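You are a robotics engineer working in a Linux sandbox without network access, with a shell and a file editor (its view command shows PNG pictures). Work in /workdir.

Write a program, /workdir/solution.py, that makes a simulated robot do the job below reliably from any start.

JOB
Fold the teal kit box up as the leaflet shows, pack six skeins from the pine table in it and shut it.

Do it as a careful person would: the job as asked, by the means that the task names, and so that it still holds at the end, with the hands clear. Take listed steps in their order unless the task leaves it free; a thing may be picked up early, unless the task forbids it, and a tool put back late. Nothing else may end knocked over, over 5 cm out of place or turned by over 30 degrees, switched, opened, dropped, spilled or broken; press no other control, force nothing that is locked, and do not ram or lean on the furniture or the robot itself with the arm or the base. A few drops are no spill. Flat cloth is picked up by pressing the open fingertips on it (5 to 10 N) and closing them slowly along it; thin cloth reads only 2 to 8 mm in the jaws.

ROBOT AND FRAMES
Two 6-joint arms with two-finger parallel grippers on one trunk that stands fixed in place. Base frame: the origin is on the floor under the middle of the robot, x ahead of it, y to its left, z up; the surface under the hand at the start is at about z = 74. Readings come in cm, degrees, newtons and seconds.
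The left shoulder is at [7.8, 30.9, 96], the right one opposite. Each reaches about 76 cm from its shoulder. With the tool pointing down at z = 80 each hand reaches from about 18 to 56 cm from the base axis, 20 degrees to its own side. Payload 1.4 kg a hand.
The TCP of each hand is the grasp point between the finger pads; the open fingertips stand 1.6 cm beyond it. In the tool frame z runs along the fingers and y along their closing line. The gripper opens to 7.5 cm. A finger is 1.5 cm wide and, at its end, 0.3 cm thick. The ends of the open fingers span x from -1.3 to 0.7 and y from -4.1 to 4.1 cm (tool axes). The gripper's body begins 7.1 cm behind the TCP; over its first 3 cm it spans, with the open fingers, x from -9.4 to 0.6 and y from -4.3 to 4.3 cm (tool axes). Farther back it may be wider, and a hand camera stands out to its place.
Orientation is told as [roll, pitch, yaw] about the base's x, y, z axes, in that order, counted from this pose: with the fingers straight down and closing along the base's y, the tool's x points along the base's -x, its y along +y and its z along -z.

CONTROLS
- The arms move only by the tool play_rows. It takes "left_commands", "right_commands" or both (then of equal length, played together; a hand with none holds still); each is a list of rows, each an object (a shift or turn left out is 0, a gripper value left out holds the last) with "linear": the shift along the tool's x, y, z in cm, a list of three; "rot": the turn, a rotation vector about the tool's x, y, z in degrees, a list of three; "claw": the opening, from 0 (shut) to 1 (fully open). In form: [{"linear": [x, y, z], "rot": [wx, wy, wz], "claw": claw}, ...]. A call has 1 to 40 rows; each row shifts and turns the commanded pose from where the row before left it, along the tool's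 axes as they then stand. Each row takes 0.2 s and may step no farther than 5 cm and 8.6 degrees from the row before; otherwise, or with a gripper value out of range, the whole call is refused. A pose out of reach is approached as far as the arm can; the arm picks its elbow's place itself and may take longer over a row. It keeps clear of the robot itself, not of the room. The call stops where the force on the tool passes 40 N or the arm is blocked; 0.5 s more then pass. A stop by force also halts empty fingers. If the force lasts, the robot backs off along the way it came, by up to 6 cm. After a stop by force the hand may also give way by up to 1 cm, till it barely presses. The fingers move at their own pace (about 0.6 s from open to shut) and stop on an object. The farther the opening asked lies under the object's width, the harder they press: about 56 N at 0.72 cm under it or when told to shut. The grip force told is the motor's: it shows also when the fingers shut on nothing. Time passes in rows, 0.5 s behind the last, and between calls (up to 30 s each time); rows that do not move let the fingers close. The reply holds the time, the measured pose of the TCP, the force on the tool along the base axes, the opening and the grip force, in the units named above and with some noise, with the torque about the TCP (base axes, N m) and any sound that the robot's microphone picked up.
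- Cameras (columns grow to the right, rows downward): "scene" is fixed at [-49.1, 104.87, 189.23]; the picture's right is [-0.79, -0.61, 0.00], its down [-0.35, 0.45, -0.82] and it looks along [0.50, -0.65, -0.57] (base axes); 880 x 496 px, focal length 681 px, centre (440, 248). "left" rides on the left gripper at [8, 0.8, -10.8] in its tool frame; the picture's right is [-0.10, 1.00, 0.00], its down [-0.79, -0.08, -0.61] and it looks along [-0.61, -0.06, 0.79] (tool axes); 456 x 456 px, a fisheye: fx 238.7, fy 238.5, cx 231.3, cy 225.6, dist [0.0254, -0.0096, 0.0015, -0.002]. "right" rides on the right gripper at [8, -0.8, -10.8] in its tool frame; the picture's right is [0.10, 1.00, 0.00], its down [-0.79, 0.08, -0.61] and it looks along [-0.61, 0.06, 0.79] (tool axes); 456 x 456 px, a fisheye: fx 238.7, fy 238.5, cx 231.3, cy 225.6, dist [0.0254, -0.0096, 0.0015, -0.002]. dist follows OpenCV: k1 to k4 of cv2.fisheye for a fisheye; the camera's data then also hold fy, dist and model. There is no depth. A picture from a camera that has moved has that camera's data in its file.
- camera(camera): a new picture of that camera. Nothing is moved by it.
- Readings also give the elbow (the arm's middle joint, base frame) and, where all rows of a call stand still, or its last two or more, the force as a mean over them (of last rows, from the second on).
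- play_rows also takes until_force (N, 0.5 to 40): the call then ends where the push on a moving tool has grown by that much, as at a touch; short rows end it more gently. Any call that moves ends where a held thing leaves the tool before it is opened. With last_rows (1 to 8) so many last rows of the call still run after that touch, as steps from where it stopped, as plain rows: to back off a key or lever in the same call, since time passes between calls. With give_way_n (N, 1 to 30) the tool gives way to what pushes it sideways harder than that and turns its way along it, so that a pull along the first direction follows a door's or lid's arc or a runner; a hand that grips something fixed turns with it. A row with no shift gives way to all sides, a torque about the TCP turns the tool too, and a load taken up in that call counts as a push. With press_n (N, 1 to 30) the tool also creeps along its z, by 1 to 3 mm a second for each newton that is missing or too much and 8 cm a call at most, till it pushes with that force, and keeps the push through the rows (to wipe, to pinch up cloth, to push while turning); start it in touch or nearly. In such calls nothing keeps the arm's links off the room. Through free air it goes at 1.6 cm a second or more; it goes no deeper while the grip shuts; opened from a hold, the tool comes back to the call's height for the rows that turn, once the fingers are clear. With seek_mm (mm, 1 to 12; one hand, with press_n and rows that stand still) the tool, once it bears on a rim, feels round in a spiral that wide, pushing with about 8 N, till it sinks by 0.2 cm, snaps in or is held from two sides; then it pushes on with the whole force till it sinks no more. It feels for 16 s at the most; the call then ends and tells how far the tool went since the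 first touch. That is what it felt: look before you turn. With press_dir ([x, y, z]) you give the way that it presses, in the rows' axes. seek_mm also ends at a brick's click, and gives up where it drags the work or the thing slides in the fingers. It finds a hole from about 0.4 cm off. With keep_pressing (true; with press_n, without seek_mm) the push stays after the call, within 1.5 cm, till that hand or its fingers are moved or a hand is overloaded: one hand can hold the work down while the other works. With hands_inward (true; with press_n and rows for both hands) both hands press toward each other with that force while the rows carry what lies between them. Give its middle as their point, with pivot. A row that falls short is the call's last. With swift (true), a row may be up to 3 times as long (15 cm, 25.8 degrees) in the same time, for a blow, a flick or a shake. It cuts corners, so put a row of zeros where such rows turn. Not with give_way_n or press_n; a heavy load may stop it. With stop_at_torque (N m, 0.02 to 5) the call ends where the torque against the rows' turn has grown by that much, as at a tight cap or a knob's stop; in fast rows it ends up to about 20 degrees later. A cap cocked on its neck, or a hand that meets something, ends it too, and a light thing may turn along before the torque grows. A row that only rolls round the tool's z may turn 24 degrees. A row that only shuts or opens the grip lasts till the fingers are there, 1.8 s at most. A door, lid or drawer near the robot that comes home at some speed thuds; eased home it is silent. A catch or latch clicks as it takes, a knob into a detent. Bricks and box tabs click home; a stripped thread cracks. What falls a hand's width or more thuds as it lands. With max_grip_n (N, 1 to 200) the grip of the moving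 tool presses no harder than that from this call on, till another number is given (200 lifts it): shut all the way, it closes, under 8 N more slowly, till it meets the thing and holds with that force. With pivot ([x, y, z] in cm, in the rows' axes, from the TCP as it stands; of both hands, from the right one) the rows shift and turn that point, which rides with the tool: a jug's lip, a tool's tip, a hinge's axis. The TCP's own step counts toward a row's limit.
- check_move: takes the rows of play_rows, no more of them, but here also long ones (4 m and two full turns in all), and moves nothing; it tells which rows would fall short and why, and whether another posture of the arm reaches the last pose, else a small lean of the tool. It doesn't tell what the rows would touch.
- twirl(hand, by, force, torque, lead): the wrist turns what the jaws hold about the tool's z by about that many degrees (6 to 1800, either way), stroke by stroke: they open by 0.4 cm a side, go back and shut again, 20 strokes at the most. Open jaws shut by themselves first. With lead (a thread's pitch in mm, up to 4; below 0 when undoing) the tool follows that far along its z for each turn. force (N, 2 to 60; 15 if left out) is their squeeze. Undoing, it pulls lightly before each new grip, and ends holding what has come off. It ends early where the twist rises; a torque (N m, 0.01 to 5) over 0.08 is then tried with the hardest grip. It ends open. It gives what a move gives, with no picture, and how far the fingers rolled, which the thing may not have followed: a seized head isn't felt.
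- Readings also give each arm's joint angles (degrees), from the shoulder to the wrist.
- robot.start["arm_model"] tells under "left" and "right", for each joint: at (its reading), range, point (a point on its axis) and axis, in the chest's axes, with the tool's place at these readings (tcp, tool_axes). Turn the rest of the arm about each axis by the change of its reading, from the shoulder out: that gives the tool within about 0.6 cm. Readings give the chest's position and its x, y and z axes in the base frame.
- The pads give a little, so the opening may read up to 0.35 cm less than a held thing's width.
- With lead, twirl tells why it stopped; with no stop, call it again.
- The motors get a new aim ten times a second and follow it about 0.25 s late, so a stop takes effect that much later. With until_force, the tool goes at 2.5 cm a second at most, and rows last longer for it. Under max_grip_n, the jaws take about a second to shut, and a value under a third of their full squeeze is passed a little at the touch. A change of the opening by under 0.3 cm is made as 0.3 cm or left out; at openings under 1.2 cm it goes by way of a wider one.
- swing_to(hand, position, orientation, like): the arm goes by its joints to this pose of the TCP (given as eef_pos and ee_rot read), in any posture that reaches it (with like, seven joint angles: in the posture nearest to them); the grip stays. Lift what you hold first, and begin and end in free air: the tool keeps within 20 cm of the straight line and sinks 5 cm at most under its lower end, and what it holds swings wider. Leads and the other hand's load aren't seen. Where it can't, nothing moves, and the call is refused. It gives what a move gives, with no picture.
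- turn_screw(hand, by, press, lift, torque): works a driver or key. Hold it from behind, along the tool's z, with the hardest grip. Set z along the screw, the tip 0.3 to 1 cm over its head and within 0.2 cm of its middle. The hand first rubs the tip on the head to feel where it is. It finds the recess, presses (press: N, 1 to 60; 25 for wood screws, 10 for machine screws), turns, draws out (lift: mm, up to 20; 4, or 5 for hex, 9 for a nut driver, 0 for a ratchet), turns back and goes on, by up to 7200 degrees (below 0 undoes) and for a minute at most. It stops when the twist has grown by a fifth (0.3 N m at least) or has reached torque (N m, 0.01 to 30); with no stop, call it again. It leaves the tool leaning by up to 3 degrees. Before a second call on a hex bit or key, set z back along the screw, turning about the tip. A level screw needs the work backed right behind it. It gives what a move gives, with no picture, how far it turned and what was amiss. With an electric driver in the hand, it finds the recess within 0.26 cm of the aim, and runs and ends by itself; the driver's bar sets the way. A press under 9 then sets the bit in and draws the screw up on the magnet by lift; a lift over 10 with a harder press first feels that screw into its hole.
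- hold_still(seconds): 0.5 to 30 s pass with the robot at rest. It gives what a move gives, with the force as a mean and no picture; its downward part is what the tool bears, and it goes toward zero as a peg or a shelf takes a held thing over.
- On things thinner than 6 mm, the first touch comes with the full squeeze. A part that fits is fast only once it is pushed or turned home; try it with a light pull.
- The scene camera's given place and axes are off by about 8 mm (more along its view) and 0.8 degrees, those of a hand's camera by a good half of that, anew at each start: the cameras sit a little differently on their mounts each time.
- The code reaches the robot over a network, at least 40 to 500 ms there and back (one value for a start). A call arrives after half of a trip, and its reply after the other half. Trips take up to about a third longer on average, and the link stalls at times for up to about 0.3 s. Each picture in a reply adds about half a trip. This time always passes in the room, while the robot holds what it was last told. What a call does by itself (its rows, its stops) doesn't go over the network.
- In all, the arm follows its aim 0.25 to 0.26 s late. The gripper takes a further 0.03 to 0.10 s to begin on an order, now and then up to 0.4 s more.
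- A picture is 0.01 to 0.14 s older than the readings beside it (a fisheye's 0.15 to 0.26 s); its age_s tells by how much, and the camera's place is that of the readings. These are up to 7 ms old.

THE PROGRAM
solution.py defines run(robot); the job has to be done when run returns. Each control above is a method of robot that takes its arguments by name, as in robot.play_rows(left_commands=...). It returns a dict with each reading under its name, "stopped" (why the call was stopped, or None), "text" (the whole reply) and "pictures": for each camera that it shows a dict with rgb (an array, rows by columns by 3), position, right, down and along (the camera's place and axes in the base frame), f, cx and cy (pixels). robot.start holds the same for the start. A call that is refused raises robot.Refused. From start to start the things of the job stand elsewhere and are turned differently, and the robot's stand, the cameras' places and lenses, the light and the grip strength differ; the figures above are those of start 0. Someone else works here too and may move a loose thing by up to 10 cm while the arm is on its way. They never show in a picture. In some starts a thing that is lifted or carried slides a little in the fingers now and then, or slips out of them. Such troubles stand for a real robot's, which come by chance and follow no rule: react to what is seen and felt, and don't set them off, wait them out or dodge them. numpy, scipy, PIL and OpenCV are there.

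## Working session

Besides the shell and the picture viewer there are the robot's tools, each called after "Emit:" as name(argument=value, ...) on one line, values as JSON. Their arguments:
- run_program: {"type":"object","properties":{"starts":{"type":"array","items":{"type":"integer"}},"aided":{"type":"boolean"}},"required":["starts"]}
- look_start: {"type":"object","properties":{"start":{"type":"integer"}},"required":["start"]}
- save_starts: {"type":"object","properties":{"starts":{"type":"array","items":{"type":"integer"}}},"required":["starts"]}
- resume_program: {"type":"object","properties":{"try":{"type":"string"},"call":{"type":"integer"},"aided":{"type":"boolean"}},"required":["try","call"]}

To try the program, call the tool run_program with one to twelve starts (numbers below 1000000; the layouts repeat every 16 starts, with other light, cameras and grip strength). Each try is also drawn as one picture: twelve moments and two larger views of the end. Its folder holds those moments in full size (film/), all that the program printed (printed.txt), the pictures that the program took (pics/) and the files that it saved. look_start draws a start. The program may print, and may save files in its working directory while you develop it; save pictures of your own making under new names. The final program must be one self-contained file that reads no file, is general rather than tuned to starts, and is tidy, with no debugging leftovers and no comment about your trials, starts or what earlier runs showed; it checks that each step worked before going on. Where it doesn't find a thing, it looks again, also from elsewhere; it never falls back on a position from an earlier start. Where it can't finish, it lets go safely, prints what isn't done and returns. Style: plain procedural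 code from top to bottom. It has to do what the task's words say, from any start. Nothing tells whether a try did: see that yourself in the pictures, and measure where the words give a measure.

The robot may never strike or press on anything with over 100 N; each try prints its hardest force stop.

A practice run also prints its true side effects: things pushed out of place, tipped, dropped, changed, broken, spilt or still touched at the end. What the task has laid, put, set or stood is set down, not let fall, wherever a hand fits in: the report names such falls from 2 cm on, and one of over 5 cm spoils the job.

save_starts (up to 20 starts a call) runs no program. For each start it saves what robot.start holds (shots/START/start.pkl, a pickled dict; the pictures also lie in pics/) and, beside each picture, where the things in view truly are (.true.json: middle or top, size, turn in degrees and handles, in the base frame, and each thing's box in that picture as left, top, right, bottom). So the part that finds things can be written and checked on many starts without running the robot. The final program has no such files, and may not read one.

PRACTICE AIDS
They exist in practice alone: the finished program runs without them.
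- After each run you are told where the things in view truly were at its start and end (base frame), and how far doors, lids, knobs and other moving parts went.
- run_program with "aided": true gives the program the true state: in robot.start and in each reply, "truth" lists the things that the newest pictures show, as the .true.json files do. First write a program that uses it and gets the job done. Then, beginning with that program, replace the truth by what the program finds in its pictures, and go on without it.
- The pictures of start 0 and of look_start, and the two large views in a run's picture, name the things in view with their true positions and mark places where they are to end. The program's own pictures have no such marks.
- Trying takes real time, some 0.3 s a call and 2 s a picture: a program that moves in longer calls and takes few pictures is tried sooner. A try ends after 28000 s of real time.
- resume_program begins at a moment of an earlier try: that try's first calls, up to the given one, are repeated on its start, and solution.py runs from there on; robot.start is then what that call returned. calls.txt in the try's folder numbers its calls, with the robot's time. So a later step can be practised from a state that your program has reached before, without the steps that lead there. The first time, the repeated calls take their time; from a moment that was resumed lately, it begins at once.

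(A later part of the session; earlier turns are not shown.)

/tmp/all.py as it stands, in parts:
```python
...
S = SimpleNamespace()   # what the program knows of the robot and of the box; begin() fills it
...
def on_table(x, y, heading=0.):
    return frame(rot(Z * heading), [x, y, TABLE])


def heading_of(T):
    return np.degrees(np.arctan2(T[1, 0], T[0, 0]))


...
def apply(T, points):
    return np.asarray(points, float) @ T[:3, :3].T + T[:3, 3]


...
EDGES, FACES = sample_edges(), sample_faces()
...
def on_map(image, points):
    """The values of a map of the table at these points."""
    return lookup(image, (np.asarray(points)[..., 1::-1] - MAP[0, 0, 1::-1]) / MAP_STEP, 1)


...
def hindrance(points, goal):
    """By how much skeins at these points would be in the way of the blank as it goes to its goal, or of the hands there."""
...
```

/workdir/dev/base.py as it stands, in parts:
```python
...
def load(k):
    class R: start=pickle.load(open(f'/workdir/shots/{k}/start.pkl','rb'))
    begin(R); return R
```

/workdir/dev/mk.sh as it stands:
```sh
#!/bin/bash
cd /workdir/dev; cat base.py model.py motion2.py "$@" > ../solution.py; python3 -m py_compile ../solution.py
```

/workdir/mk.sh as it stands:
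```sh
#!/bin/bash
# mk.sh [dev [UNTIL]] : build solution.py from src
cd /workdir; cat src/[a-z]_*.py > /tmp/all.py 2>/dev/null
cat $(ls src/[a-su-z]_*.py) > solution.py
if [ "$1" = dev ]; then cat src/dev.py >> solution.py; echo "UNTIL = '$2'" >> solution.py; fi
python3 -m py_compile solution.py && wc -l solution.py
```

View /workdir/tmp/sheet.png

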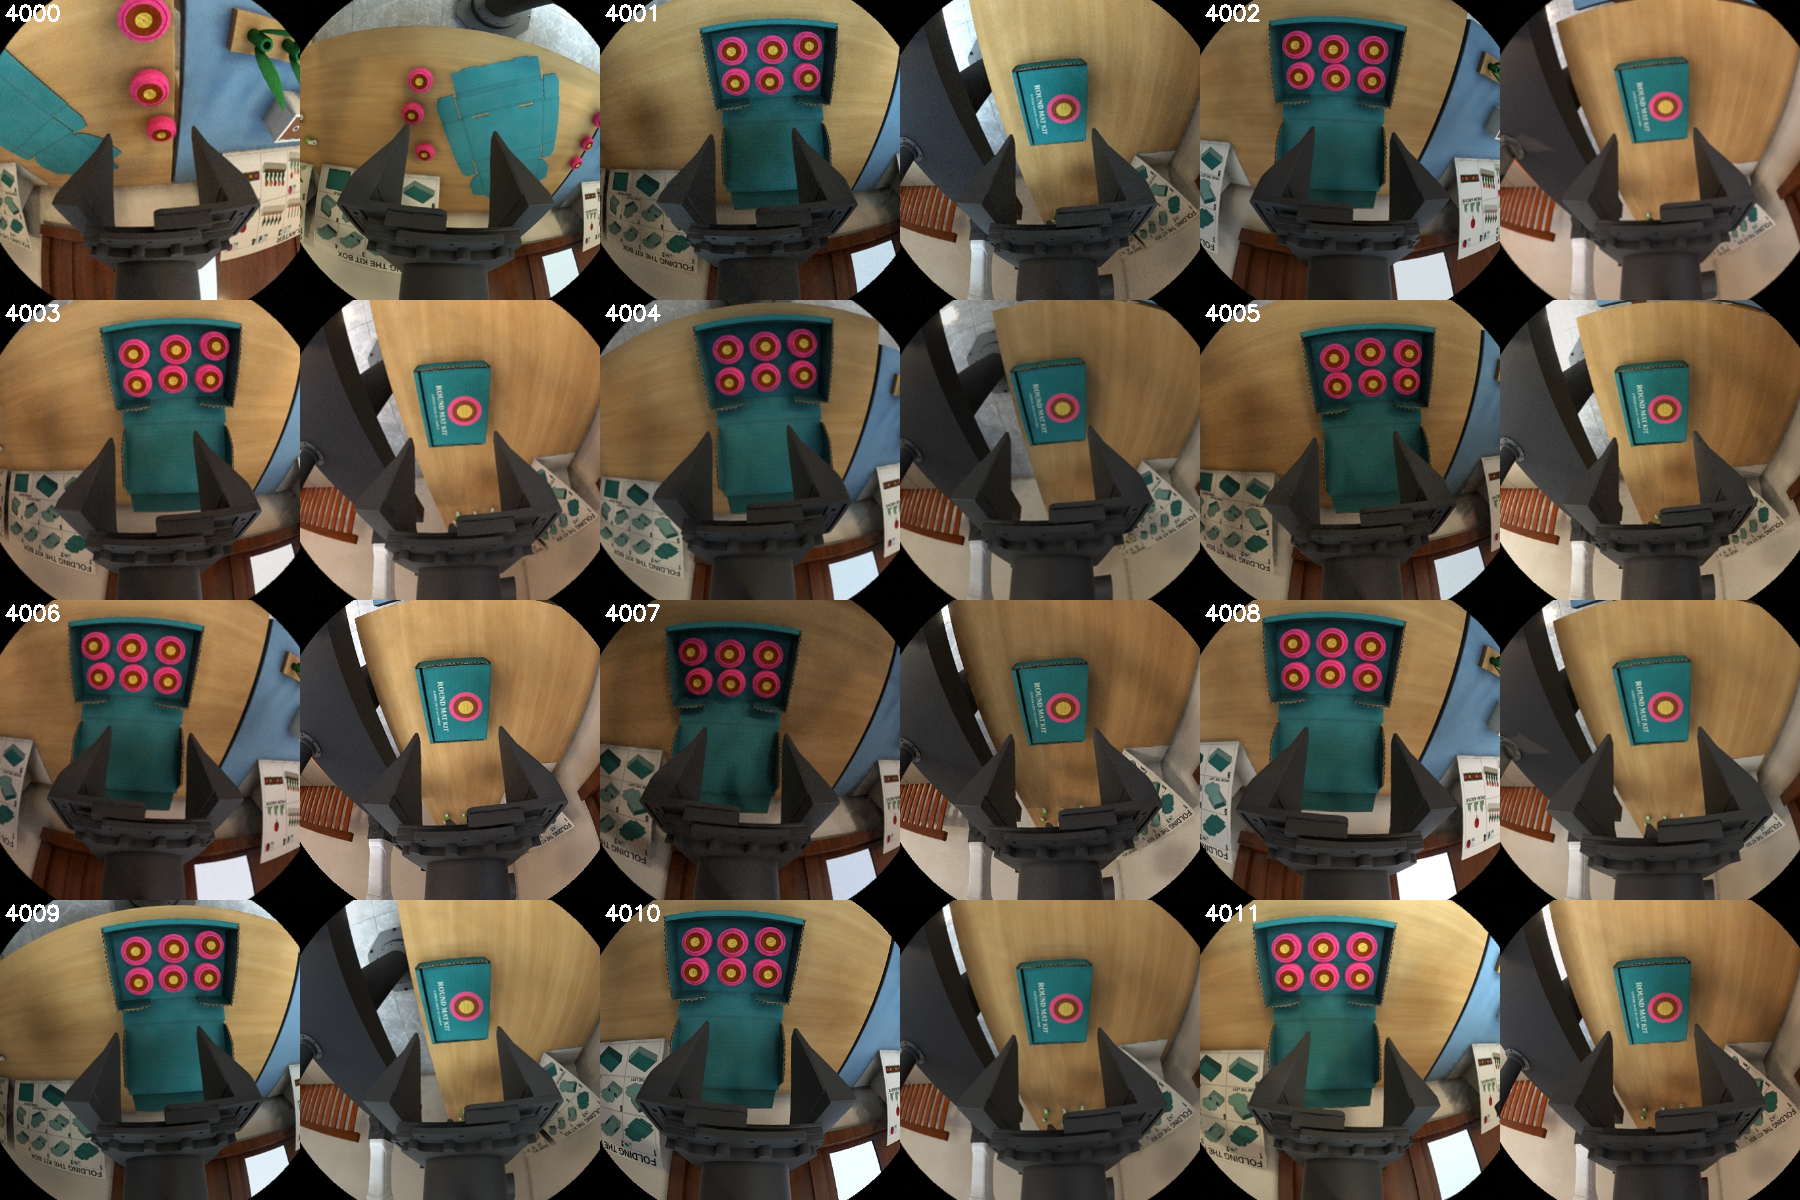

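View /workdir/tmp/ends.png

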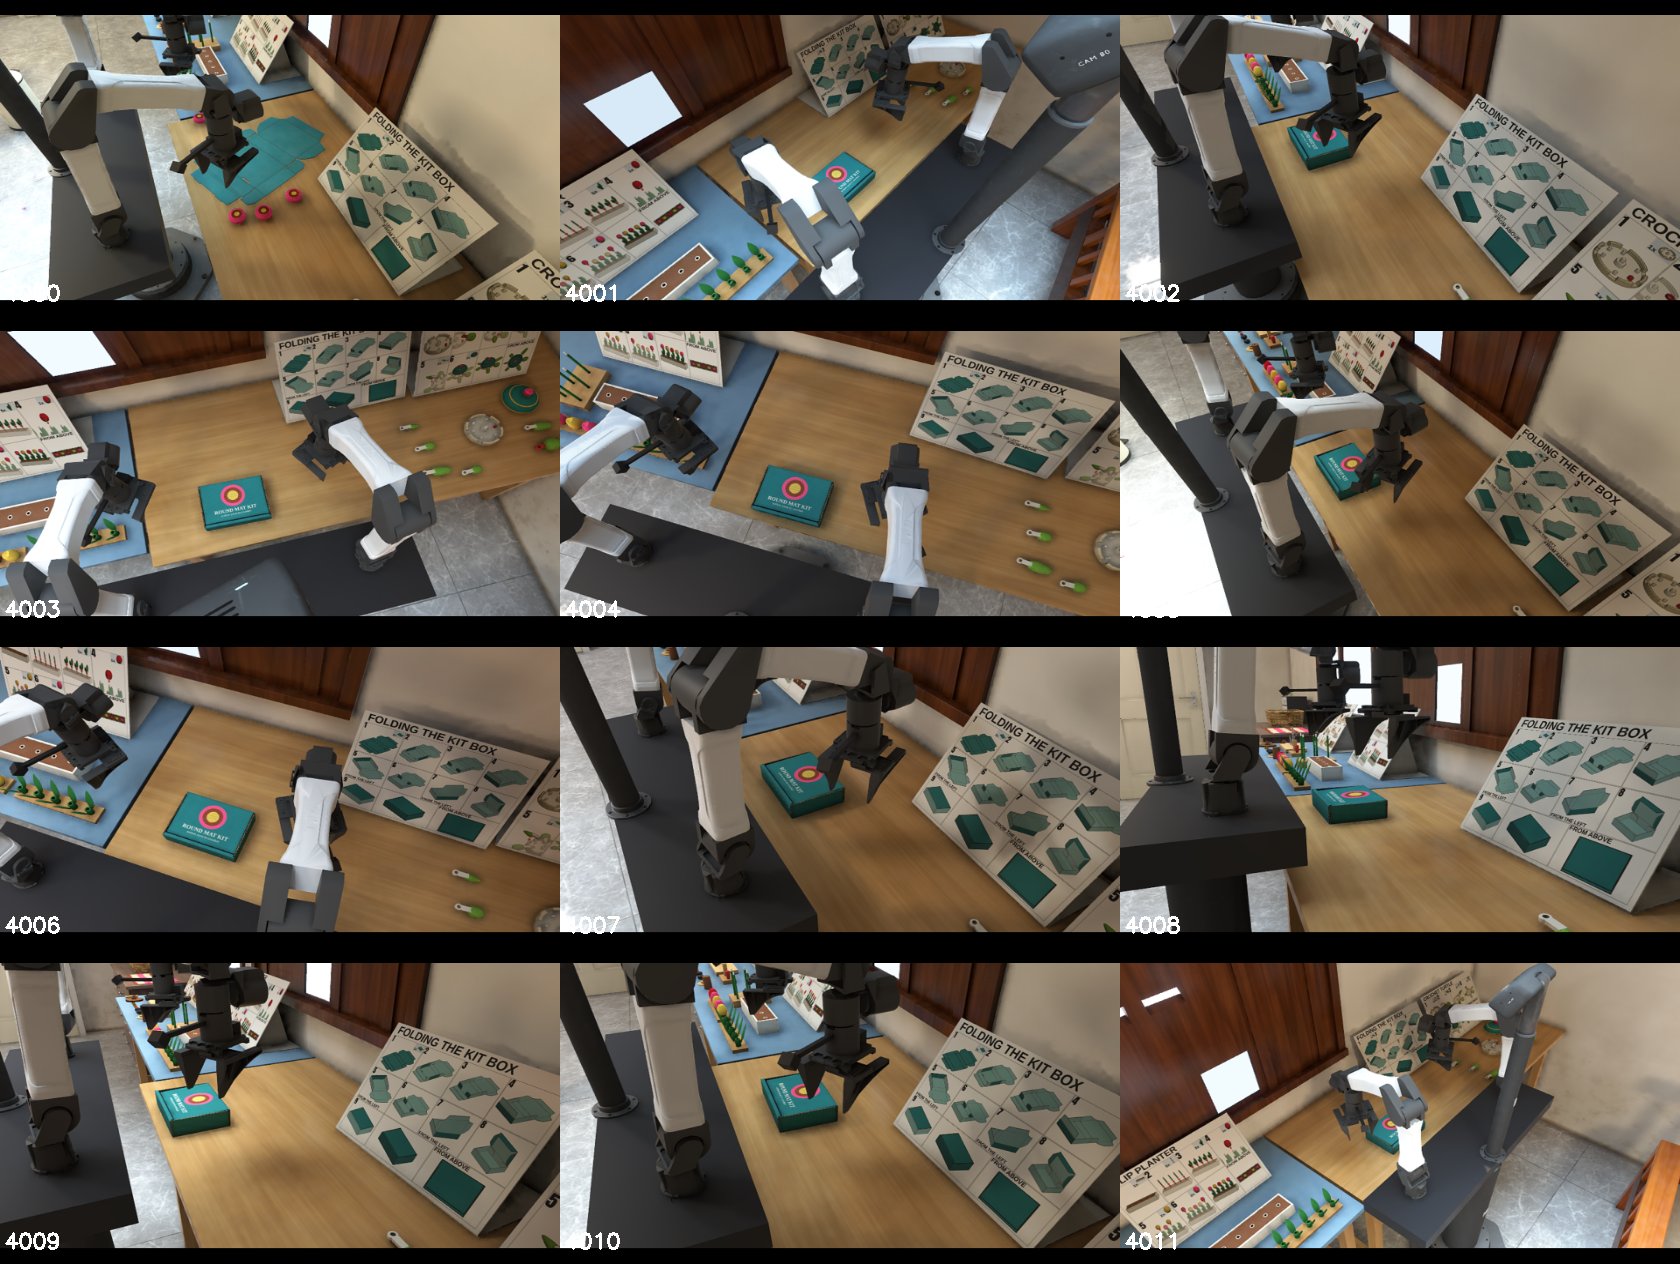

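```bash
cd /workdir; ls runs/103_start4004; grep -n -i -v "s play_rows$\|s camera$\|s swing_to$\|s hold_still$" runs/103_start4004/calls.txt | head; ./mk.sh dev; cat src/d_motion.py
```

```text
calls.txt
film
film.png
pics
printed.txt
solution.py
1925 solution.py


# ------------------------------------------------------------------ moving the hands

STIFF = np.array([80., 80, 80, 10, 10, 10])         # of the joints, in N m for each radian
DRAG = np.array([.2, .68, .42, .28, .32, .3])       # how far friction keeps a moving joint behind its command
PLAY = np.array([.16, .11, .05, .04, .08, .06])     # how far a link trails its motor
SAG = np.array([0, -.2, .17, -.13, 0, 0])           # what the arm's weight adds to the lag
OPEN = 7.5


def waypoint(s, R, point, gap=0., finger=0, push=(0, 0, 0), axes=None):
    """A goal for a hand, told for the left hand and mirrored for the right one, in box axes unless others are given.

    The tool is turned as R with its jaws gap apart. The fingertip on the side `finger` of the tool's y (0: the point between
    the tips) is at `point`, and is to press with the force `push` on what it meets there.
    """
    axes, mirror, side = S.box if axes is None else axes, np.array([1, s, 1]), s * finger * gap / 2
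    pose = axes @ frame(R * np.outer(mirror, mirror), mirror * point) @ frame(p=-Y * side)
    return SimpleNamespace(pose=pose, gap=gap, side=side, push=axes[:3, :3] @ (mirror * push))


def stance(head=0., lean=0., spin=0., tilt=0.):
    """The tool's turn: its fingers lean from straight down toward the heading `head`, spun about themselves and tilted along the pads."""
    return rot(Z * head) @ rot(-Y * lean) @ rot(Z * spin) @ DOWN @ rot(Y * tilt)


def between(a, b, share):
    return SimpleNamespace(pose=blend(a.pose, b.pose, share), gap=a.gap + (b.gap - a.gap) * share,
                           side=a.side + (b.side - a.side) * share, push=a.push + (b.push - a.push) * share)


def true_joints(s, reply=None, hand=None):
    hand = hand or S.hand[s]
    return joints_for(s, read_pose(reply or S.reply, s)) + hand.offset - PLAY * np.clip(hand.way, -1, 1)


def true_pose(s):
    return frame(p=S.hand[s].shift) @ chain(s, true_joints(s))[0]


def fingertip(s):
    """Where the fingertip that the hand's last waypoint named has got to, in the box axes of the left hand."""
    return apply(inv(S.box) @ true_pose(s) @ TIP, Y * S.hand[s].goal.side) * [1, s, 1]


def opening(s):
    return S.reply[HAND[s] + '_opening']


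def joints_at(s, pose):
    """The true joint angles for a pose of the fingertips; at the end of a joint's range, their place counts before their turn."""
    def miss(q):
        D = inv(goal) @ chain(s, q)[0] @ TIP
        return np.r_[D[:3, 3], rotvec(D[:3, :3]) / 50]

    goal = frame(p=-S.hand[s].shift) @ pose
    low, high = (S.arm[s].range + [1.5, -1.5]).T + S.hand[s].offset
    free = joints_for(s, goal @ inv(TIP))
    within = np.clip(free, low + .01, high - .01)
    return free if np.all(free == within) else least_squares(miss, within, bounds=(low, high), xtol=1e-4, max_nfev=12).x


def command_for(s, goal):
    """The pose to command for a waypoint, with allowance for the arm's errors, its friction and its give under the push."""
    hand, q = S.hand[s], joints_at(s, goal.pose)
    hand.way = np.clip(hand.way + 3 * (q - hand.joints) / DRAG, np.minimum(hand.way, -1), np.maximum(hand.way, 1))
    hand.joints = q
    _, points, axes = chain(s, q)
    torque = np.cross(axes, apply(goal.pose, Y * goal.side) - hand.shift - points) @ goal.push / 100
    motor = q - hand.offset + SAG + DRAG * hand.way + PLAY * np.clip(hand.way, -1, 1) + np.degrees(torque / STIFF)
    return chain(s, np.clip(motor, *(S.arm[s].range + [.5, -.5]).T))[0]


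def start_afresh(s):
    """Go on from where the hand is measured to be."""
    hand = S.hand[s]
    hand.sent, hand.joints = read_pose(S.reply, s), true_joints(s)
    hand.goal = SimpleNamespace(pose=true_pose(s) @ TIP, gap=hand.goal.gap, side=0., push=np.zeros(3))


def call(control, **arguments):
    S.reply = getattr(S.robot, control)(**arguments)
    S.clicks += S.reply['text'].count('click')
    return S.reply


def play(paths, carrying=False):
    """Run the hands through their lists of waypoints, which are equally long, with a row or more for each."""
    while min(map(len, paths.values())):
        rows, reached, before = {s: [] for s in paths}, [], {s: S.hand[s].goal for s in HAND}
        for k, goals in enumerate(zip(*paths.values())):
            if len(reached) > 34:
                break
            commands = {s: command_for(s, goal) for s, goal in zip(paths, goals)}
            steps = {s: inv(S.hand[s].sent) @ commands[s] for s in paths}
            count = 1 + int(max(max(np.linalg.norm(rotvec(D[:3, :3])) / 8.4, np.linalg.norm(D[:3, 3]) / 4.8) for D in steps.values()))
            for s, goal in zip(paths, goals):
                for n in range(count):
                    D = inv(blend(np.eye(4), steps[s], n / count)) @ blend(np.eye(4), steps[s], (n + 1) / count)
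                    rows[s].append({'linear': D[:3, 3].tolist(), 'rot': rotvec(D[:3, :3]).tolist(), 'claw': min(goal.gap / OPEN, 1.)})
                S.hand[s].sent, S.hand[s].goal = commands[s], goal
            reached += [k + 1] * count
        reply = call('play_rows', **{HAND[s] + '_commands': rows[s] for s in paths})
        stop, done = reply['stopped'] or '', reached[-1]
        for s in HAND:
            if stop or HAND[s] + ' hand out of reach' in reply['text']:
                start_afresh(s)
        if 'held thing' in stop and not carrying:
            # Card that the jaws only brush counts as a held thing, so both hands take up their ways again.
            done = reached[int(stop.split('row ')[1].split()[0]) - 1] - 1
            paths = {s: paths.get(s) or [before[s]] * max(map(len, paths.values())) for s in HAND}
        elif stop or 'hand out of reach' in reply['text']:
            raise Mishap(stop or 'a hand fell short')
        paths = {s: path[done:] for s, path in paths.items()}


def move(routes, speed=15., carrying=False):
    """Move hands in straight lines through equally many waypoints, at up to `speed` cm a second."""
    paths, last = {s: [] for s in routes}, [S.hand[s].goal for s in routes]
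    for goals in zip(*routes.values()):
        count = 1 + int(max(max(np.linalg.norm(a.pose[:3, 3] - b.pose[:3, 3]) / (.2 * speed), abs(a.gap - b.gap) / 2.5,
                                np.linalg.norm(rotvec(a.pose[:3, :3].T @ b.pose[:3, :3])) / min(7.5, .8 * speed),
                                np.linalg.norm(a.push - b.push) / 5) for a, b in zip(last, goals)))
        for s, a, b in zip(routes, last, goals):
            paths[s] += [between(a, b, (n + 1) / count) for n in range(count)]
        last = goals
    play(paths, carrying)


def go(s, *goals, speed=15., carrying=False):
    move({s: goals}, speed, carrying)


def travel(s, goal, speed=25., carrying=False):
    """Move through free air in a straight line, turning the wrist the way round that its joints allow."""
    start = S.hand[s].goal
    first, last = joints_at(s, start.pose), joints_at(s, goal.pose)
    route = [between(start, goal, share) for share in (1 / 3, 2 / 3)]
    for k, step in enumerate(route):
        step.pose[:3, :3] = chain(s, first + (last - first) * (k + 1) / 3)[0][:3, :3]
    go(s, *route, goal, goal, speed=speed, carrying=carrying)


def settle(s, tolerance=.15):
    """Bring a free hand closer to its waypoint than friction has left it."""
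    hand = S.hand[s]
    for _ in range(3):
        if np.linalg.norm((true_pose(s) @ TIP - hand.goal.pose)[:3, 3]) < tolerance:
            return
        miss = hand.joints - true_joints(s)
        give = joints_for(s, hand.sent) - joints_for(s, read_pose(S.reply, s)) - SAG
        hand.way = np.where(np.abs(miss) > .08, np.sign(miss) * np.clip(np.sign(miss) * give / DRAG, 1, 3), hand.way)
        play({s: [hand.goal]})


def grip(s, gap=0., force=200):
    """Set the jaws and wait for them; they press with `force` at the most."""
    goal = S.hand[s].goal
    S.hand[s].goal = SimpleNamespace(**{**vars(goal), 'gap': gap})
    if call('play_rows', **{HAND[s] + '_commands': [{'claw': gap / OPEN}]}, max_grip_n=force)['stopped']:
        goals = {side: [S.hand[side].goal] for side in HAND}
        for side in HAND:
            start_afresh(side)
        move(goals)


def wait(seconds):
    call('hold_still', seconds=seconds)


def rise(s, height, gap=None, out=0.):
    """Stop pressing and go up till the fingertips are this high over the table, and `out` farther from the robot."""
    goal = S.hand[s].goal
    lift = Z * max(0, TABLE + height - goal.pose[2, 3]) + X * out
    go(s, *[SimpleNamespace(pose=frame(p=way) @ goal.pose, gap=goal.gap if gap is None else gap, side=0., push=np.zeros(3))
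            for way in (0 * lift, lift)])


def sink(s, height):
    """Go straight down till the fingertips are this high over the table, or something holds the hand up."""
    goal = S.hand[s].goal
    for drop in np.arange(goal.pose[2, 3] - TABLE - height, 0, -.7)[::-1]:
        go(s, SimpleNamespace(**{**vars(goal), 'pose': frame(p=-drop * Z) @ goal.pose}), speed=5)
        if (true_pose(s) @ TIP - S.hand[s].goal.pose)[2, 3] > .8:
            return


MIDDLE = on_table(39, 0)


def home(s):
    travel(s, waypoint(s, stance(-90, 0, 60), [-7, 27, 19], OPEN, axes=MIDDLE))
    sent = S.hand[s].sent       # rows are steps, and one that fell a little short isn't told; this sets the command outright
    with suppress(S.robot.Refused):
        call('swing_to', hand=HAND[s], position=sent[:3, 3].tolist(),
             orientation=Rotation.from_matrix(sent[:3, :3] @ DOWN).as_euler('xyz', degrees=True).tolist())
```

Emit:
run_program(starts=[4000,4004], aided=true)

```text
start 4000: the program ran to its end; ended at 403 s after 273 calls; force stops 0; side effects: none; picture: runs/104_start4000/film.png
truly, at the start (base frame, cm): teal kit box middle [45.6, -8.0, 74.1], turned -67.0 degrees; skein middle [35.0, -28.5, 75.3], turned -88.0 degrees; teal kit box inside top [45.8, -8.0, 74.3], turned -67.0 degrees; skein middle [45.0, 17.9, 75.3], turned 171.0 degrees; skein middle [42.3, -30.1, 75.3], turned -27.0 degrees; skein middle [53.2, 16.0, 75.3], turned -110.0 degrees; skein middle [52.6, -27.5, 75.3], turned 31.0 degrees; skein middle [67.1, 16.0, 75.3], turned -102.0 degrees; leaf pair middle [37.5, 47.4, 79.5], turned 0.0 degrees; leaf pair middle [37.5, 52.6, 79.5], turned 0.0 degrees; leaf pair middle [37.5, 42.2, 79.5], turned 0.0 degrees; leaf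 pair middle [37.5, 37.0, 79.5], turned 0.0 degrees; leaf stand middle [37.5, 42.2, 75.5], turned -90.0 degrees; teal kit box inner wall middle [32.2, -13.7, 74.1], turned to -0.0 degrees (shut 90.0, open 0.0); teal kit box right front ear middle [41.5, -22.8, 74.1], turned to -0.0 degrees (shut 90.0, open 0.0); teal kit box wall top middle [34.6, -12.7, 74.1], turned to -0.0 degrees (shut 90.0, open 0.0)
truly, at the end (base frame, cm): teal kit box middle [45.6, -8.0, 74.2], turned -67.0 degrees; skein middle [47.0, 20.5, 75.3], turned 171.0 degrees; teal kit box inside top [45.8, -8.0, 74.3], turned -67.0 degrees; skein middle [54.3, 20.5, 75.3], turned -110.0 degrees; skein middle [39.6, 20.4, 75.3], turned -89.0 degrees; skein middle [35.0, -28.5, 75.3], turned -88.0 degrees; skein middle [52.6, -27.5, 75.3], turned 31.0 degrees; skein middle [42.3, -30.1, 75.3], turned -27.0 degrees; leaf pair middle [37.5, 31.8, 79.5], turned 0.0 degrees; leaf pair middle [37.5, 37.0, 79.5], turned 0.0 degrees; teal kit box right front ear middle [41.5, -22.8, 74.2], turned to 0.0 degrees (shut 90.0, open 0.0); leaf pair middle [37.5, 42.2, 79.5], turned 0.0 degrees; teal kit box inner wall middle [32.2, -13.7, 74.2], turned to -0.0 degrees (shut 90.0, open 0.0); teal kit box wall top middle [34.6, -12.7, 74.2], turned to -0.0 degrees (shut 90.0, open 0.0); leaf stand middle [37.5, 42.2, 75.5], turned -90.0 degrees; teal kit box front wall middle [37.1, -11.6, 74.2], turned to 0.0 degrees (shut 90.0, open 0.0)
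truly, parts that move: teal kit box inner wall turns from 90 (shut) to 0 (open) degrees: -0 at the start, -0 to -0 on the way, -0 at the end; teal kit box right front ear turns from 90 (shut) to 0 (open) degrees: -0 at the start, -0 to -0 on the way, 0 at the end; teal kit box wall top turns from 90 (shut) to 0 (open) degrees: -0 at the start, -0 to -0 on the way, -0 at the end; teal kit box front wall turns from 90 (shut) to 0 (open) degrees: -0 at the start, -0 to -0 on the way, 0 at the end; teal kit box left side turns from 90 (shut) to 0 (open) degrees: 0 at the start, 0 to 0 on the way, 0 at the end; teal kit box left front ear turns from 90 (shut) to 0 (open) degrees: -0 at the start, -0 to -0 on the way, 0 at the end; teal kit box left back ear turns from 90 (shut) to 0 (open) degrees: 0 at the start, 0 to 0 on the way, 0 at the end; teal kit box right side turns from 90 (shut) to 0 (open) degrees: 0 at the start, 0 to 0 on the way, 0 at the end
GAVE UP GiveUp('the skeins could not be set aside')

start 4004: the program ran to its end; ended at 1481 s after 838 calls; force stops 0; side effects: none; picture: runs/104_start4004/film.png
truly, at the start (base frame, cm): teal kit box middle [41.4, -5.2, 74.1], turned -118.0 degrees; skein middle [61.7, 10.8, 75.3], turned -101.0 degrees; teal kit box inside top [41.6, -5.3, 74.3], turned -118.0 degrees; skein middle [39.4, -27.3, 75.3], turned -83.0 degrees; skein middle [64.7, 3.4, 75.3], turned -172.0 degrees; skein middle [47.4, -33.9, 75.3], turned -48.0 degrees; skein middle [56.2, -31.9, 75.3], turned 17.0 degrees; skein middle [45.4, 17.5, 75.3], turned 161.0 degrees; leaf pair middle [37.5, 42.2, 79.5], turned 0.0 degrees; leaf pair middle [37.5, 37.0, 79.5], turned 0.0 degrees; leaf pair middle [37.5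, 47.4, 79.5], turned 0.0 degrees; long flipper middle [34.2, -68.0, 74.9], turned -94.0 degrees; leaf pair middle [37.5, 31.8, 79.5], turned 0.0 degrees; leaf pair middle [37.5, 52.6, 79.5], turned 0.0 degrees; leaf stand middle [37.5, 42.2, 75.5], turned -90.0 degrees; short flipper middle [43.6, -67.7, 75.0], turned -87.0 degrees
truly, at the end (base frame, cm): teal kit box inside top [34.6, 1.3, 74.3], turned -92.0 degrees; leaf pair middle [37.5, 31.8, 79.5], turned 0.0 degrees; leaf pair middle [37.5, 37.0, 79.5], turned 0.0 degrees; leaf pair middle [37.5, 42.2, 79.5], turned 0.0 degrees; teal kit box left side middle [34.8, 10.9, 76.5], turned to 89.7 degrees (shut 90.0, open 0.0); teal kit box left lid wing middle [35.3, 10.3, 76.8], turned to 94.3 degrees (shut 90.0, open 0.0); leaf stand middle [37.5, 42.2, 75.5], turned -90.0 degrees; teal kit box right side middle [34.1, -8.4, 76.5], turned to 90.0 degrees (shut 90.0, open 0.0); teal kit box right lid wing middle [34.6, -7.8, 76.8], turned to 93.4 degrees (shut 90.0, open 0.0); leaf pair middle [37.5, 47.4, 79.5], turned 0.0 degrees; teal kit box wall top middle [27.9, 1.5, 78.9], turned to 80.6 degrees (shut 90.0, open 0.0); teal kit box lid middle [35.2, 1.3, 78.6], turned to 95.0 degrees (shut 90.0, open 0.0); leaf pair middle [37.5, 52.6, 79.5], turned 0.0 degrees; teal kit box inner wall middle [28.2, 1.5, 76.7], turned to 98.4 degrees (shut 90.0, open 0.0); teal kit box lid flap middle [28.7, 1.5, 76.4], turned to 84.7 degrees (shut 90.0, open 0.0); teal kit box front wall middle [27.5, 1.5, 76.5], turned to 89.5 degrees (shut 90.0, open 0.0)
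truly, parts that move: teal kit box left front ear turns from 90 (shut) to 0 (open) degrees: -0 at the start, -75.5 to 151.4 on the way, 89.6 at the end; teal kit box right side turns from 90 (shut) to 0 (open) degrees: 0 at the start, 0 to 159.7 on the way, 90 at the end; teal kit box right back ear turns from 90 (shut) to 0 (open) degrees: 0 at the start, -74.9 to 150.8 on the way, 89.4 at the end; teal kit box right front ear turns from 90 (shut) to 0 (open) degrees: -0 at the start, -75 to 151.3 on the way, 89.6 at the end; teal kit box left side turns from 90 (shut) to 0 (open) degrees: 0 at the start, 0 to 159.8 on the way, 89.7 at the end; teal kit box front wall turns from 90 (shut) to 0 (open) degrees: -0 at the start, -0 to 90.6 on the way, 89.5 at the end; teal kit box wall top turns from 90 (shut) to 0 (open) degrees: -0 at the start, -0 to 98.4 on the way, 80.6 at the end; teal kit box inner wall turns from 90 (shut) to 0 (open) degrees: -0 at the start, -0 to 109.9 on the way, 98.4 at the end
```

```bash
cd /workdir; grep -n "CAL\|SKEINS\|GRASP\|MARK\|GAVE\|BACKOFF" runs/104_start4000/log.txt | cut -c1-200; ls runs/104_start4000; cat dev/base.py; grep -n "MAP\b\|MAP_STEP\|def on_map" src/*.py | head -20
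```

```text
19:   CAL [7, 7] [] 0.44 45.4,-8.2,22.5 -0.0,0.8,-0.9,-3.5,0.2,-1.5,-1.8,0.1,0.1 0.1,0.6,-0.1,-1.4,0.5,-5.4,-0.6,0.2,-0.3
28:   CAL [7, 7] ['0.14', '-0.43'] 0.45 45.5,-8.2,22.6 -0.1,0.8,-0.9,-3.5,0.2,-1.5,-1.7,0.0,0.1 -0.0,0.3,0.3,-1.5,0.4,-5.5,-0.5,0.2,0.2
33:   SKEINS 34.9,-28.7 42.2,-30.3 45.0,18.0 52.5,-27.7 53.0,16.1 66.6,16.1
35:   GRASP 45.2,18.0,74.0 7.5,20.0,0.0
47:   GRASP 53.4,16.0,74.0 7.5,20.0,0.0
59:   GRASP 67.4,16.0,74.0 7.5,38.0,0.0
74:   SKEINS 34.9,-28.8 39.6,20.5 42.2,-30.4 47.8,20.6 52.4,-27.7 53.9,20.6
76:   GRASP 40.0,20.5,74.0 7.5,20.0,0.0
88:   GRASP 48.2,20.6,74.0 7.5,20.0,0.0
103:   SKEINS 34.9,-28.8 39.6,20.7 42.2,-30.4 46.9,20.6 52.4,-27.8 54.0,20.7
105:   GRASP 40.0,20.5,74.0 7.5,20.0,0.0
117:   GRASP 47.1,20.5,74.0 7.5,20.0,0.0
132:   SKEINS 34.9,-28.8 39.6,20.6 42.2,-30.4 47.0,20.6 52.4,-27.8 54.0,20.6
134:   GRASP 39.9,20.5,74.0 7.5,20.0,0.0
146:   GRASP 47.1,20.5,74.0 7.5,20.0,0.0
161:   SKEINS 34.9,-28.7 39.6,20.5 42.1,-30.3 46.9,20.5 52.4,-27.7 54.1,20.6
163:   GRASP 39.9,20.4,74.0 7.5,20.0,0.0
175:   GRASP 47.2,20.4,74.0 7.5,20.0,0.0
190:   SKEINS 34.9,-28.8 39.6,20.8 42.2,-30.4 47.1,20.6 52.4,-27.8 54.0,20.6
192:   GRASP 40.0,20.6,74.0 7.5,20.0,0.0
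204:   GRASP 47.5,20.5,74.0 7.5,20.0,0.0
219:   SKEINS 34.9,-28.8 39.6,20.6 42.1,-30.3 46.8,20.6 52.4,-27.7 53.9,20.6
220:GAVE UP GiveUp('the skeins could not be set aside')
221:MARK failed_get_ready call 273 time 403.1 | 
calls.txt
film
film.png
log.txt
pics
printed.txt
shots.pkl
solution.py
state_failed_get_ready.pkl
track.pkl
import pickle,sys,glob
import numpy as np
np.set_printoptions(precision=2,suppress=True,linewidth=200)
exec(open('/workdir/solution.py').read().split('# ================================================================== DEV')[0])
def load(k):
    class R: start=pickle.load(open(f'/workdir/shots/{k}/start.pkl','rb'))
    begin(R); return R
src/c_vision.py:160:MAP_STEP = .25
src/c_vision.py:161:MAP = np.moveaxis(np.mgrid[10:90:MAP_STEP, -60:50:MAP_STEP, TABLE:TABLE + 1], 0, -1)[:, :, 0]
src/c_vision.py:165:def on_map(image, points):
src/c_vision.py:167:    return lookup(image, (np.asarray(points)[..., 1::-1] - MAP[0, 0, 1::-1]) / MAP_STEP, 1)
src/c_vision.py:172:    uv = pixels(view, camera, MAP + Z * (floor + SKEIN_HEIGHT / 2))
src/c_vision.py:175:        single = cv2.minEnclosingCircle(outline)[1] * MAP_STEP < 1.8 * SKEIN_RADIUS
src/c_vision.py:177:    pink, depth, found = lookup(view.pink, uv), distance_transform_edt(wool) * MAP_STEP, []
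src/c_vision.py:180:        off = np.linalg.norm(MAP - MAP[np.unravel_index(depth.argmax(), depth.shape)], axis=-1)
src/c_vision.py:183:            found.append(np.tensordot(core, MAP, 2) / core.sum())
src/e_seeing.py:75:    """Set S.room: how far each point of MAP is from the table's edges and from what stands on it, skeins apart."""
src/e_seeing.py:76:    votes = np.zeros(MAP.shape[:2])
src/e_seeing.py:79:        votes += lookup(bare, pixels(sight.view, S.box @ sight.camera, MAP))
src/e_seeing.py:80:    blank = cv2.dilate(np.uint8(BLANK[cell(apply(inv(S.box), MAP))] >= 0), np.ones((7, 7)))
src/e_seeing.py:83:    S.room = distance_transform_edt(binary_fill_holes(parts == np.bincount(parts[free > 0]).argmax())) * MAP_STEP
```

```bash
cd /workdir; cat > tmp/r1.py <<'E'
exec(open('/workdir/dev/base.py').read())
import os
from PIL import Image
load(0)
d=pickle.load(open('/workdir/runs/104_start4000/state_failed_get_ready.pkl','rb')); vars(S).update(d[1])
print('place',S.place[:3,3], 'box', S.box[:3,3], heading_of(S.box))
for y in np.arange(-6,7.1,.5):
    box=on_table(40,y)
    around = on_map(S.room, apply(box, EDGES.point[EDGES.point[:, 0] > 0])).min()
    strip = on_map(S.room, apply(box, [(x, 24, 0) for x in range(-10, 9, 2)]))
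    print(y, round(float(around),2), strip)
print(hindrance(np.array(S.skeins),S.place))
Image.fromarray(np.uint8(np.clip(S.room*25,0,255)+ (S.room>0)*0)[::-1,::-1]).resize((880,640)).save('/workdir/tmp/v.png')
# all runs
for f in sorted(glob.glob('/workdir/runs/0[89]*/state_get_ready.pkl')):
    d=pickle.load(open(f,'rb')); vars(S).update(d[1])
    if hasattr(S,'place'):
        print(f.split('/')[3], int(f.split('/')[3].split('start')[1])%16, S.place[1,3], hindrance(np.array(S.skeins),S.place).max().round(2), np.array([p[1] for p in S.skeins if p[1]>0]), [round(float(p[0])) for p in S.skeins if p[1]>0])
E
python3 tmp/r1.py
```

```text
place [40.  0. 74.] box [45.49 -8.15 74.  ] 22.61067931594781
-6.0 4.56 [1.   2.15 3.95 5.5  5.5  5.64 5.5  5.5  5.5  5.5 ]
-5.5 5.04 [0.5  1.9  3.82 5.   5.   5.15 5.   5.   5.   5.  ]
-5.0 5.5 [0.   1.77 3.58 4.5  4.5  4.67 4.5  4.5  4.5  4.5 ]
-4.5 5.98 [0.   1.6  3.4  4.   4.   4.19 4.   4.   4.   4.  ]
-4.0 6.45 [0.   1.35 3.29 3.5  3.5  3.72 3.5  3.5  3.5  3.5 ]
-3.5 6.93 [0.   1.25 2.85 3.   3.   3.25 3.   3.   3.   3.  ]
-3.0 7.41 [0.   1.25 2.37 2.5  2.5  2.75 2.5  2.5  2.5  2.5 ]
-2.5 7.89 [0.   1.25 1.9  2.   2.   2.25 2.   2.   2.   2.  ]
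-2.0 8.38 [0.   1.03 1.46 1.5  1.5  1.75 1.5  1.5  1.5  1.5 ]
-1.5 8.87 [0.   0.56 1.   1.   1.   1.25 1.   1.   1.   1.  ]
-1.0 9.35 [0.   0.25 0.5  0.5  0.5  0.75 0.5  0.5  0.5  0.5 ]
-0.5 9.65 [0.   0.   0.   0.   0.   0.25 0.   0.   0.   0.  ]
0.0 9.15 [0. 0. 0. 0. 0. 0. 0. 0. 0. 0.]
0.5 8.65 [0. 0. 0. 0. 0. 0. 0. 0. 0. 0.]
1.0 8.15 [0. 0. 0. 0. 0. 0. 0. 0. 0. 0.]
1.5 7.65 [0. 0. 0. 0. 0. 0. 0. 0. 0. 0.]
2.0 7.15 [0. 0. 0. 0. 0. 0. 0. 0. 0. 0.]
2.5 6.65 [0. 0. 0. 0. 0. 0. 0. 0. 0. 0.]
3.0 6.15 [0. 0. 0. 0. 0. 0. 0. 0. 0. 0.]
3.5 5.65 [0. 0. 0. 0. 0. 0. 0. 0. 0. 0.]
4.0 5.15 [0. 0. 0. 0. 0. 0. 0. 0. 0. 0.]
4.5 4.65 [0. 0. 0. 0. 0. 0. 0. 0. 0. 0.]
5.0 4.15 [0. 0. 0. 0. 0. 0. 0. 0. 0. 0.]
5.5 3.65 [0. 0. 0. 0. 0. 0. 0. 0. 0. 0.]
6.0 3.15 [0. 0. 0. 0. 0. 0. 0. 0. 0. 0.]
6.5 2.65 [0. 0. 0. 0. 0. 0. 0. 0. 0. 0.]
7.0 2.15 [0. 0. 0. 0. 0. 0. 0. 0. 0. 0.]
[0.   2.42 0.   2.   0.   0.  ]
082_start18 2 -3.5 0.0 [20.7 20.7 20.8] [30, 37, 44]
082_start19 3 0.0 0.34 [24.29 24.56 21.64] [30, 36, 48]
082_start20 4 -4.5 0.02 [19.5  19.58 19.75] [30, 36, 43]
082_start21 5 -4.0 0.49 [20.05 20.11 18.01] [30, 37, 53]
082_start22 6 -4.0 0.0 [19.88 20.47 20.11] [30, 37, 43]
082_start23 7 0.0 0.01 [23.38 24.28 26.35] [30, 39, 47]
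082_start24 8 -4.0 0.0 [20.27 20.15 20.11] [30, 37, 43]
082_start25 9 0.0 0.0 [23.97 24.16 23.94] [29, 37, 43]
082_start26 10 2.0 0.0 [27.18 26.41 25.5 ] [36, 45, 55]
082_start27 11 5.0 0.0 [31.99 32.29 26.87] [31, 39, 51]
082_start29 13 0.0 0.0 [24.13 23.88 23.69] [30, 37, 54]
082_start30 14 0.0 0.08 [24.09 24.12 19.92] [30, 37, 53]
083_start13 13 0.0 0.0 [24.25 24.08 23.75] [30, 37, 54]
083_start17 1 0.0 0.0 [24.11 25.18 24.  ] [30, 37, 43]
083_start28 12 -4.0 0.0 [20.27 20.25 20.18] [30, 37, 43]
083_start31 15 0.5 0.13 [25.85 26.   25.85] [35, 45, 55]
083_start32 0 -4.0 0.0 [19.98 19.96 20.06] [30, 37, 43]
083_start35 3 0.0 0.38 [24.31 24.54 21.59] [30, 36, 48]
083_start36 4 -4.0 0.0 [20.05 19.95 20.22] [30, 36, 42]
083_start38 6 -3.5 0.0 [20.98 20.62 20.72] [30, 37, 43]
083_start41 9 -3.0 0.0 [23.77 21.47 18.93] [36, 46, 54]
083_start44 12 -4.5 0.1 [19.51 18.45 19.57] [30, 37, 43]
083_start48 0 -4.0 0.0 [20.05 19.98 20.09] [30, 37, 43]
085_start47 15 0.5 0.09 [25.79 25.97 25.75] [35, 44, 55]
085_start49 1 0.0 0.0 [24.1  24.13 23.99] [30, 37, 44]
085_start50 2 -3.5 0.0 [20.67 20.75 20.73] [30, 37, 44]
085_start51 3 0.0 0.4 [24.34 24.62 21.58] [30, 36, 48]
085_start52 4 -4.0 0.0 [20.01 20.02 20.47] [30, 36, 42]
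085_start53 5 -4.0 0.5 [20.2  20.15 18.  ] [30, 37, 53]
085_start54 6 -3.5 0.0 [20.72 20.69 20.55] [30, 37, 43]
085_start55 7 0.0 0.0 [23.46 24.36 26.41] [30, 39, 47]
085_start56 8 -4.0 0.0 [20.09 20.09 20.09] [30, 37, 44]
085_start57 9 0.0 0.0 [24.08 23.99 23.81] [30, 37, 43]
085_start58 10 2.0 0.0 [27.22 26.42 25.53] [37, 45, 55]
085_start59 11 5.0 0.0 [31.96 32.25 26.83] [31, 39, 51]
090_start60 12 -4.0 0.0 [20.05 20.03 20.  ] [29, 37, 43]
090_start61 13 0.0 0.0 [24.31 24.08 23.75] [30, 37, 54]
090_start62 14 0.0 0.58 [24.06 24.13 19.98] [30, 37, 53]
090_start63 15 0.0 0.23 [25.77 25.97 25.8 ] [35, 44, 55]
090_start64 0 -4.0 0.0 [19.94 20.08 20.04] [30, 37, 44]
090_start65 1 0.0 0.0 [24.12 24.04 23.92] [30, 37, 44]
090_start66 2 -4.0 0.0 [20.23 20.23 20.25] [30, 37, 44]
090_start67 3 0.0 0.46 [24.19 24.44 21.58] [30, 36, 48]
090_start68 4 -4.0 0.0 [20.12 20.27 20.31] [30, 36, 43]
090_start69 5 -3.5 0.46 [20.64 20.56 18.04] [30, 37, 53]
090_start70 6 -3.5 0.0 [20.76 20.72 20.68] [30, 37, 43]
090_start71 7 0.0 0.0 [23.34 24.23 26.26] [30, 39, 47]
095_start1012 4 -4.0 0.0 [20.03 19.99 20.51] [30, 36, 42]
095_start19 3 0.0 0.41 [24.37 24.51 21.56] [30, 36, 48]
095_start22 6 -3.5 0.0 [20.55 20.86 20.61] [30, 37, 43]
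095_start26 10 2.0 0.0 [27.14 26.29 25.48] [36, 45, 55]
095_start35 3 0.0 0.39 [24.37 24.22 21.59] [30, 37, 48]
095_start36 4 -4.0 0.0 [20.2  19.91 20.45] [30, 36, 42]
095_start47 15 0.5 0.1 [25.76 25.96 25.76] [35, 44, 55]
095_start51 3 0.0 0.47 [24.28 24.4  21.54] [30, 37, 48]
095_start52 4 -4.0 0.0 [20.04 19.95 20.25] [30, 37, 42]
095_start58 10 2.0 0.0 [27.19 26.37 25.51] [36, 45, 55]
095_start60 12 -4.0 0.0 [20.07 20.13 19.99] [29, 36, 42]
095_start71 7 0.0 0.0 [23.32 24.25 26.25] [30, 39, 47]
098_start72 8 -4.0 0.0 [20.03 20.08 20.19] [30, 37, 44]
098_start73 9 0.0 0.0 [23.83 23.99 23.88] [30, 37, 43]
098_start74 10 2.0 0.0 [27.22 26.47 25.61] [36, 45, 55]
098_start75 11 5.0 0.0 [32.01 32.23 26.78] [31, 39, 51]
098_start76 12 -4.0 0.0 [20.21 20.23 20.13] [30, 37, 43]
098_start77 13 0.0 0.0 [24.26 24.02 23.74] [30, 37, 54]
098_start78 14 0.0 0.46 [24.01 24.08 19.83] [30, 37, 53]
098_start79 15 0.5 0.13 [25.85 26.   25.89] [35, 45, 55]
098_start80 0 -4.0 0.0 [20.03 20.11 20.01] [30, 37, 43]
098_start81 1 0.0 0.0 [24.13 24.19 24.01] [30, 37, 43]
098_start82 2 -3.5 0.0 [20.85 20.62 20.47] [30, 37, 43]
098_start83 3 0.0 0.42 [23.93 24.3  21.61] [26, 34, 48]
```

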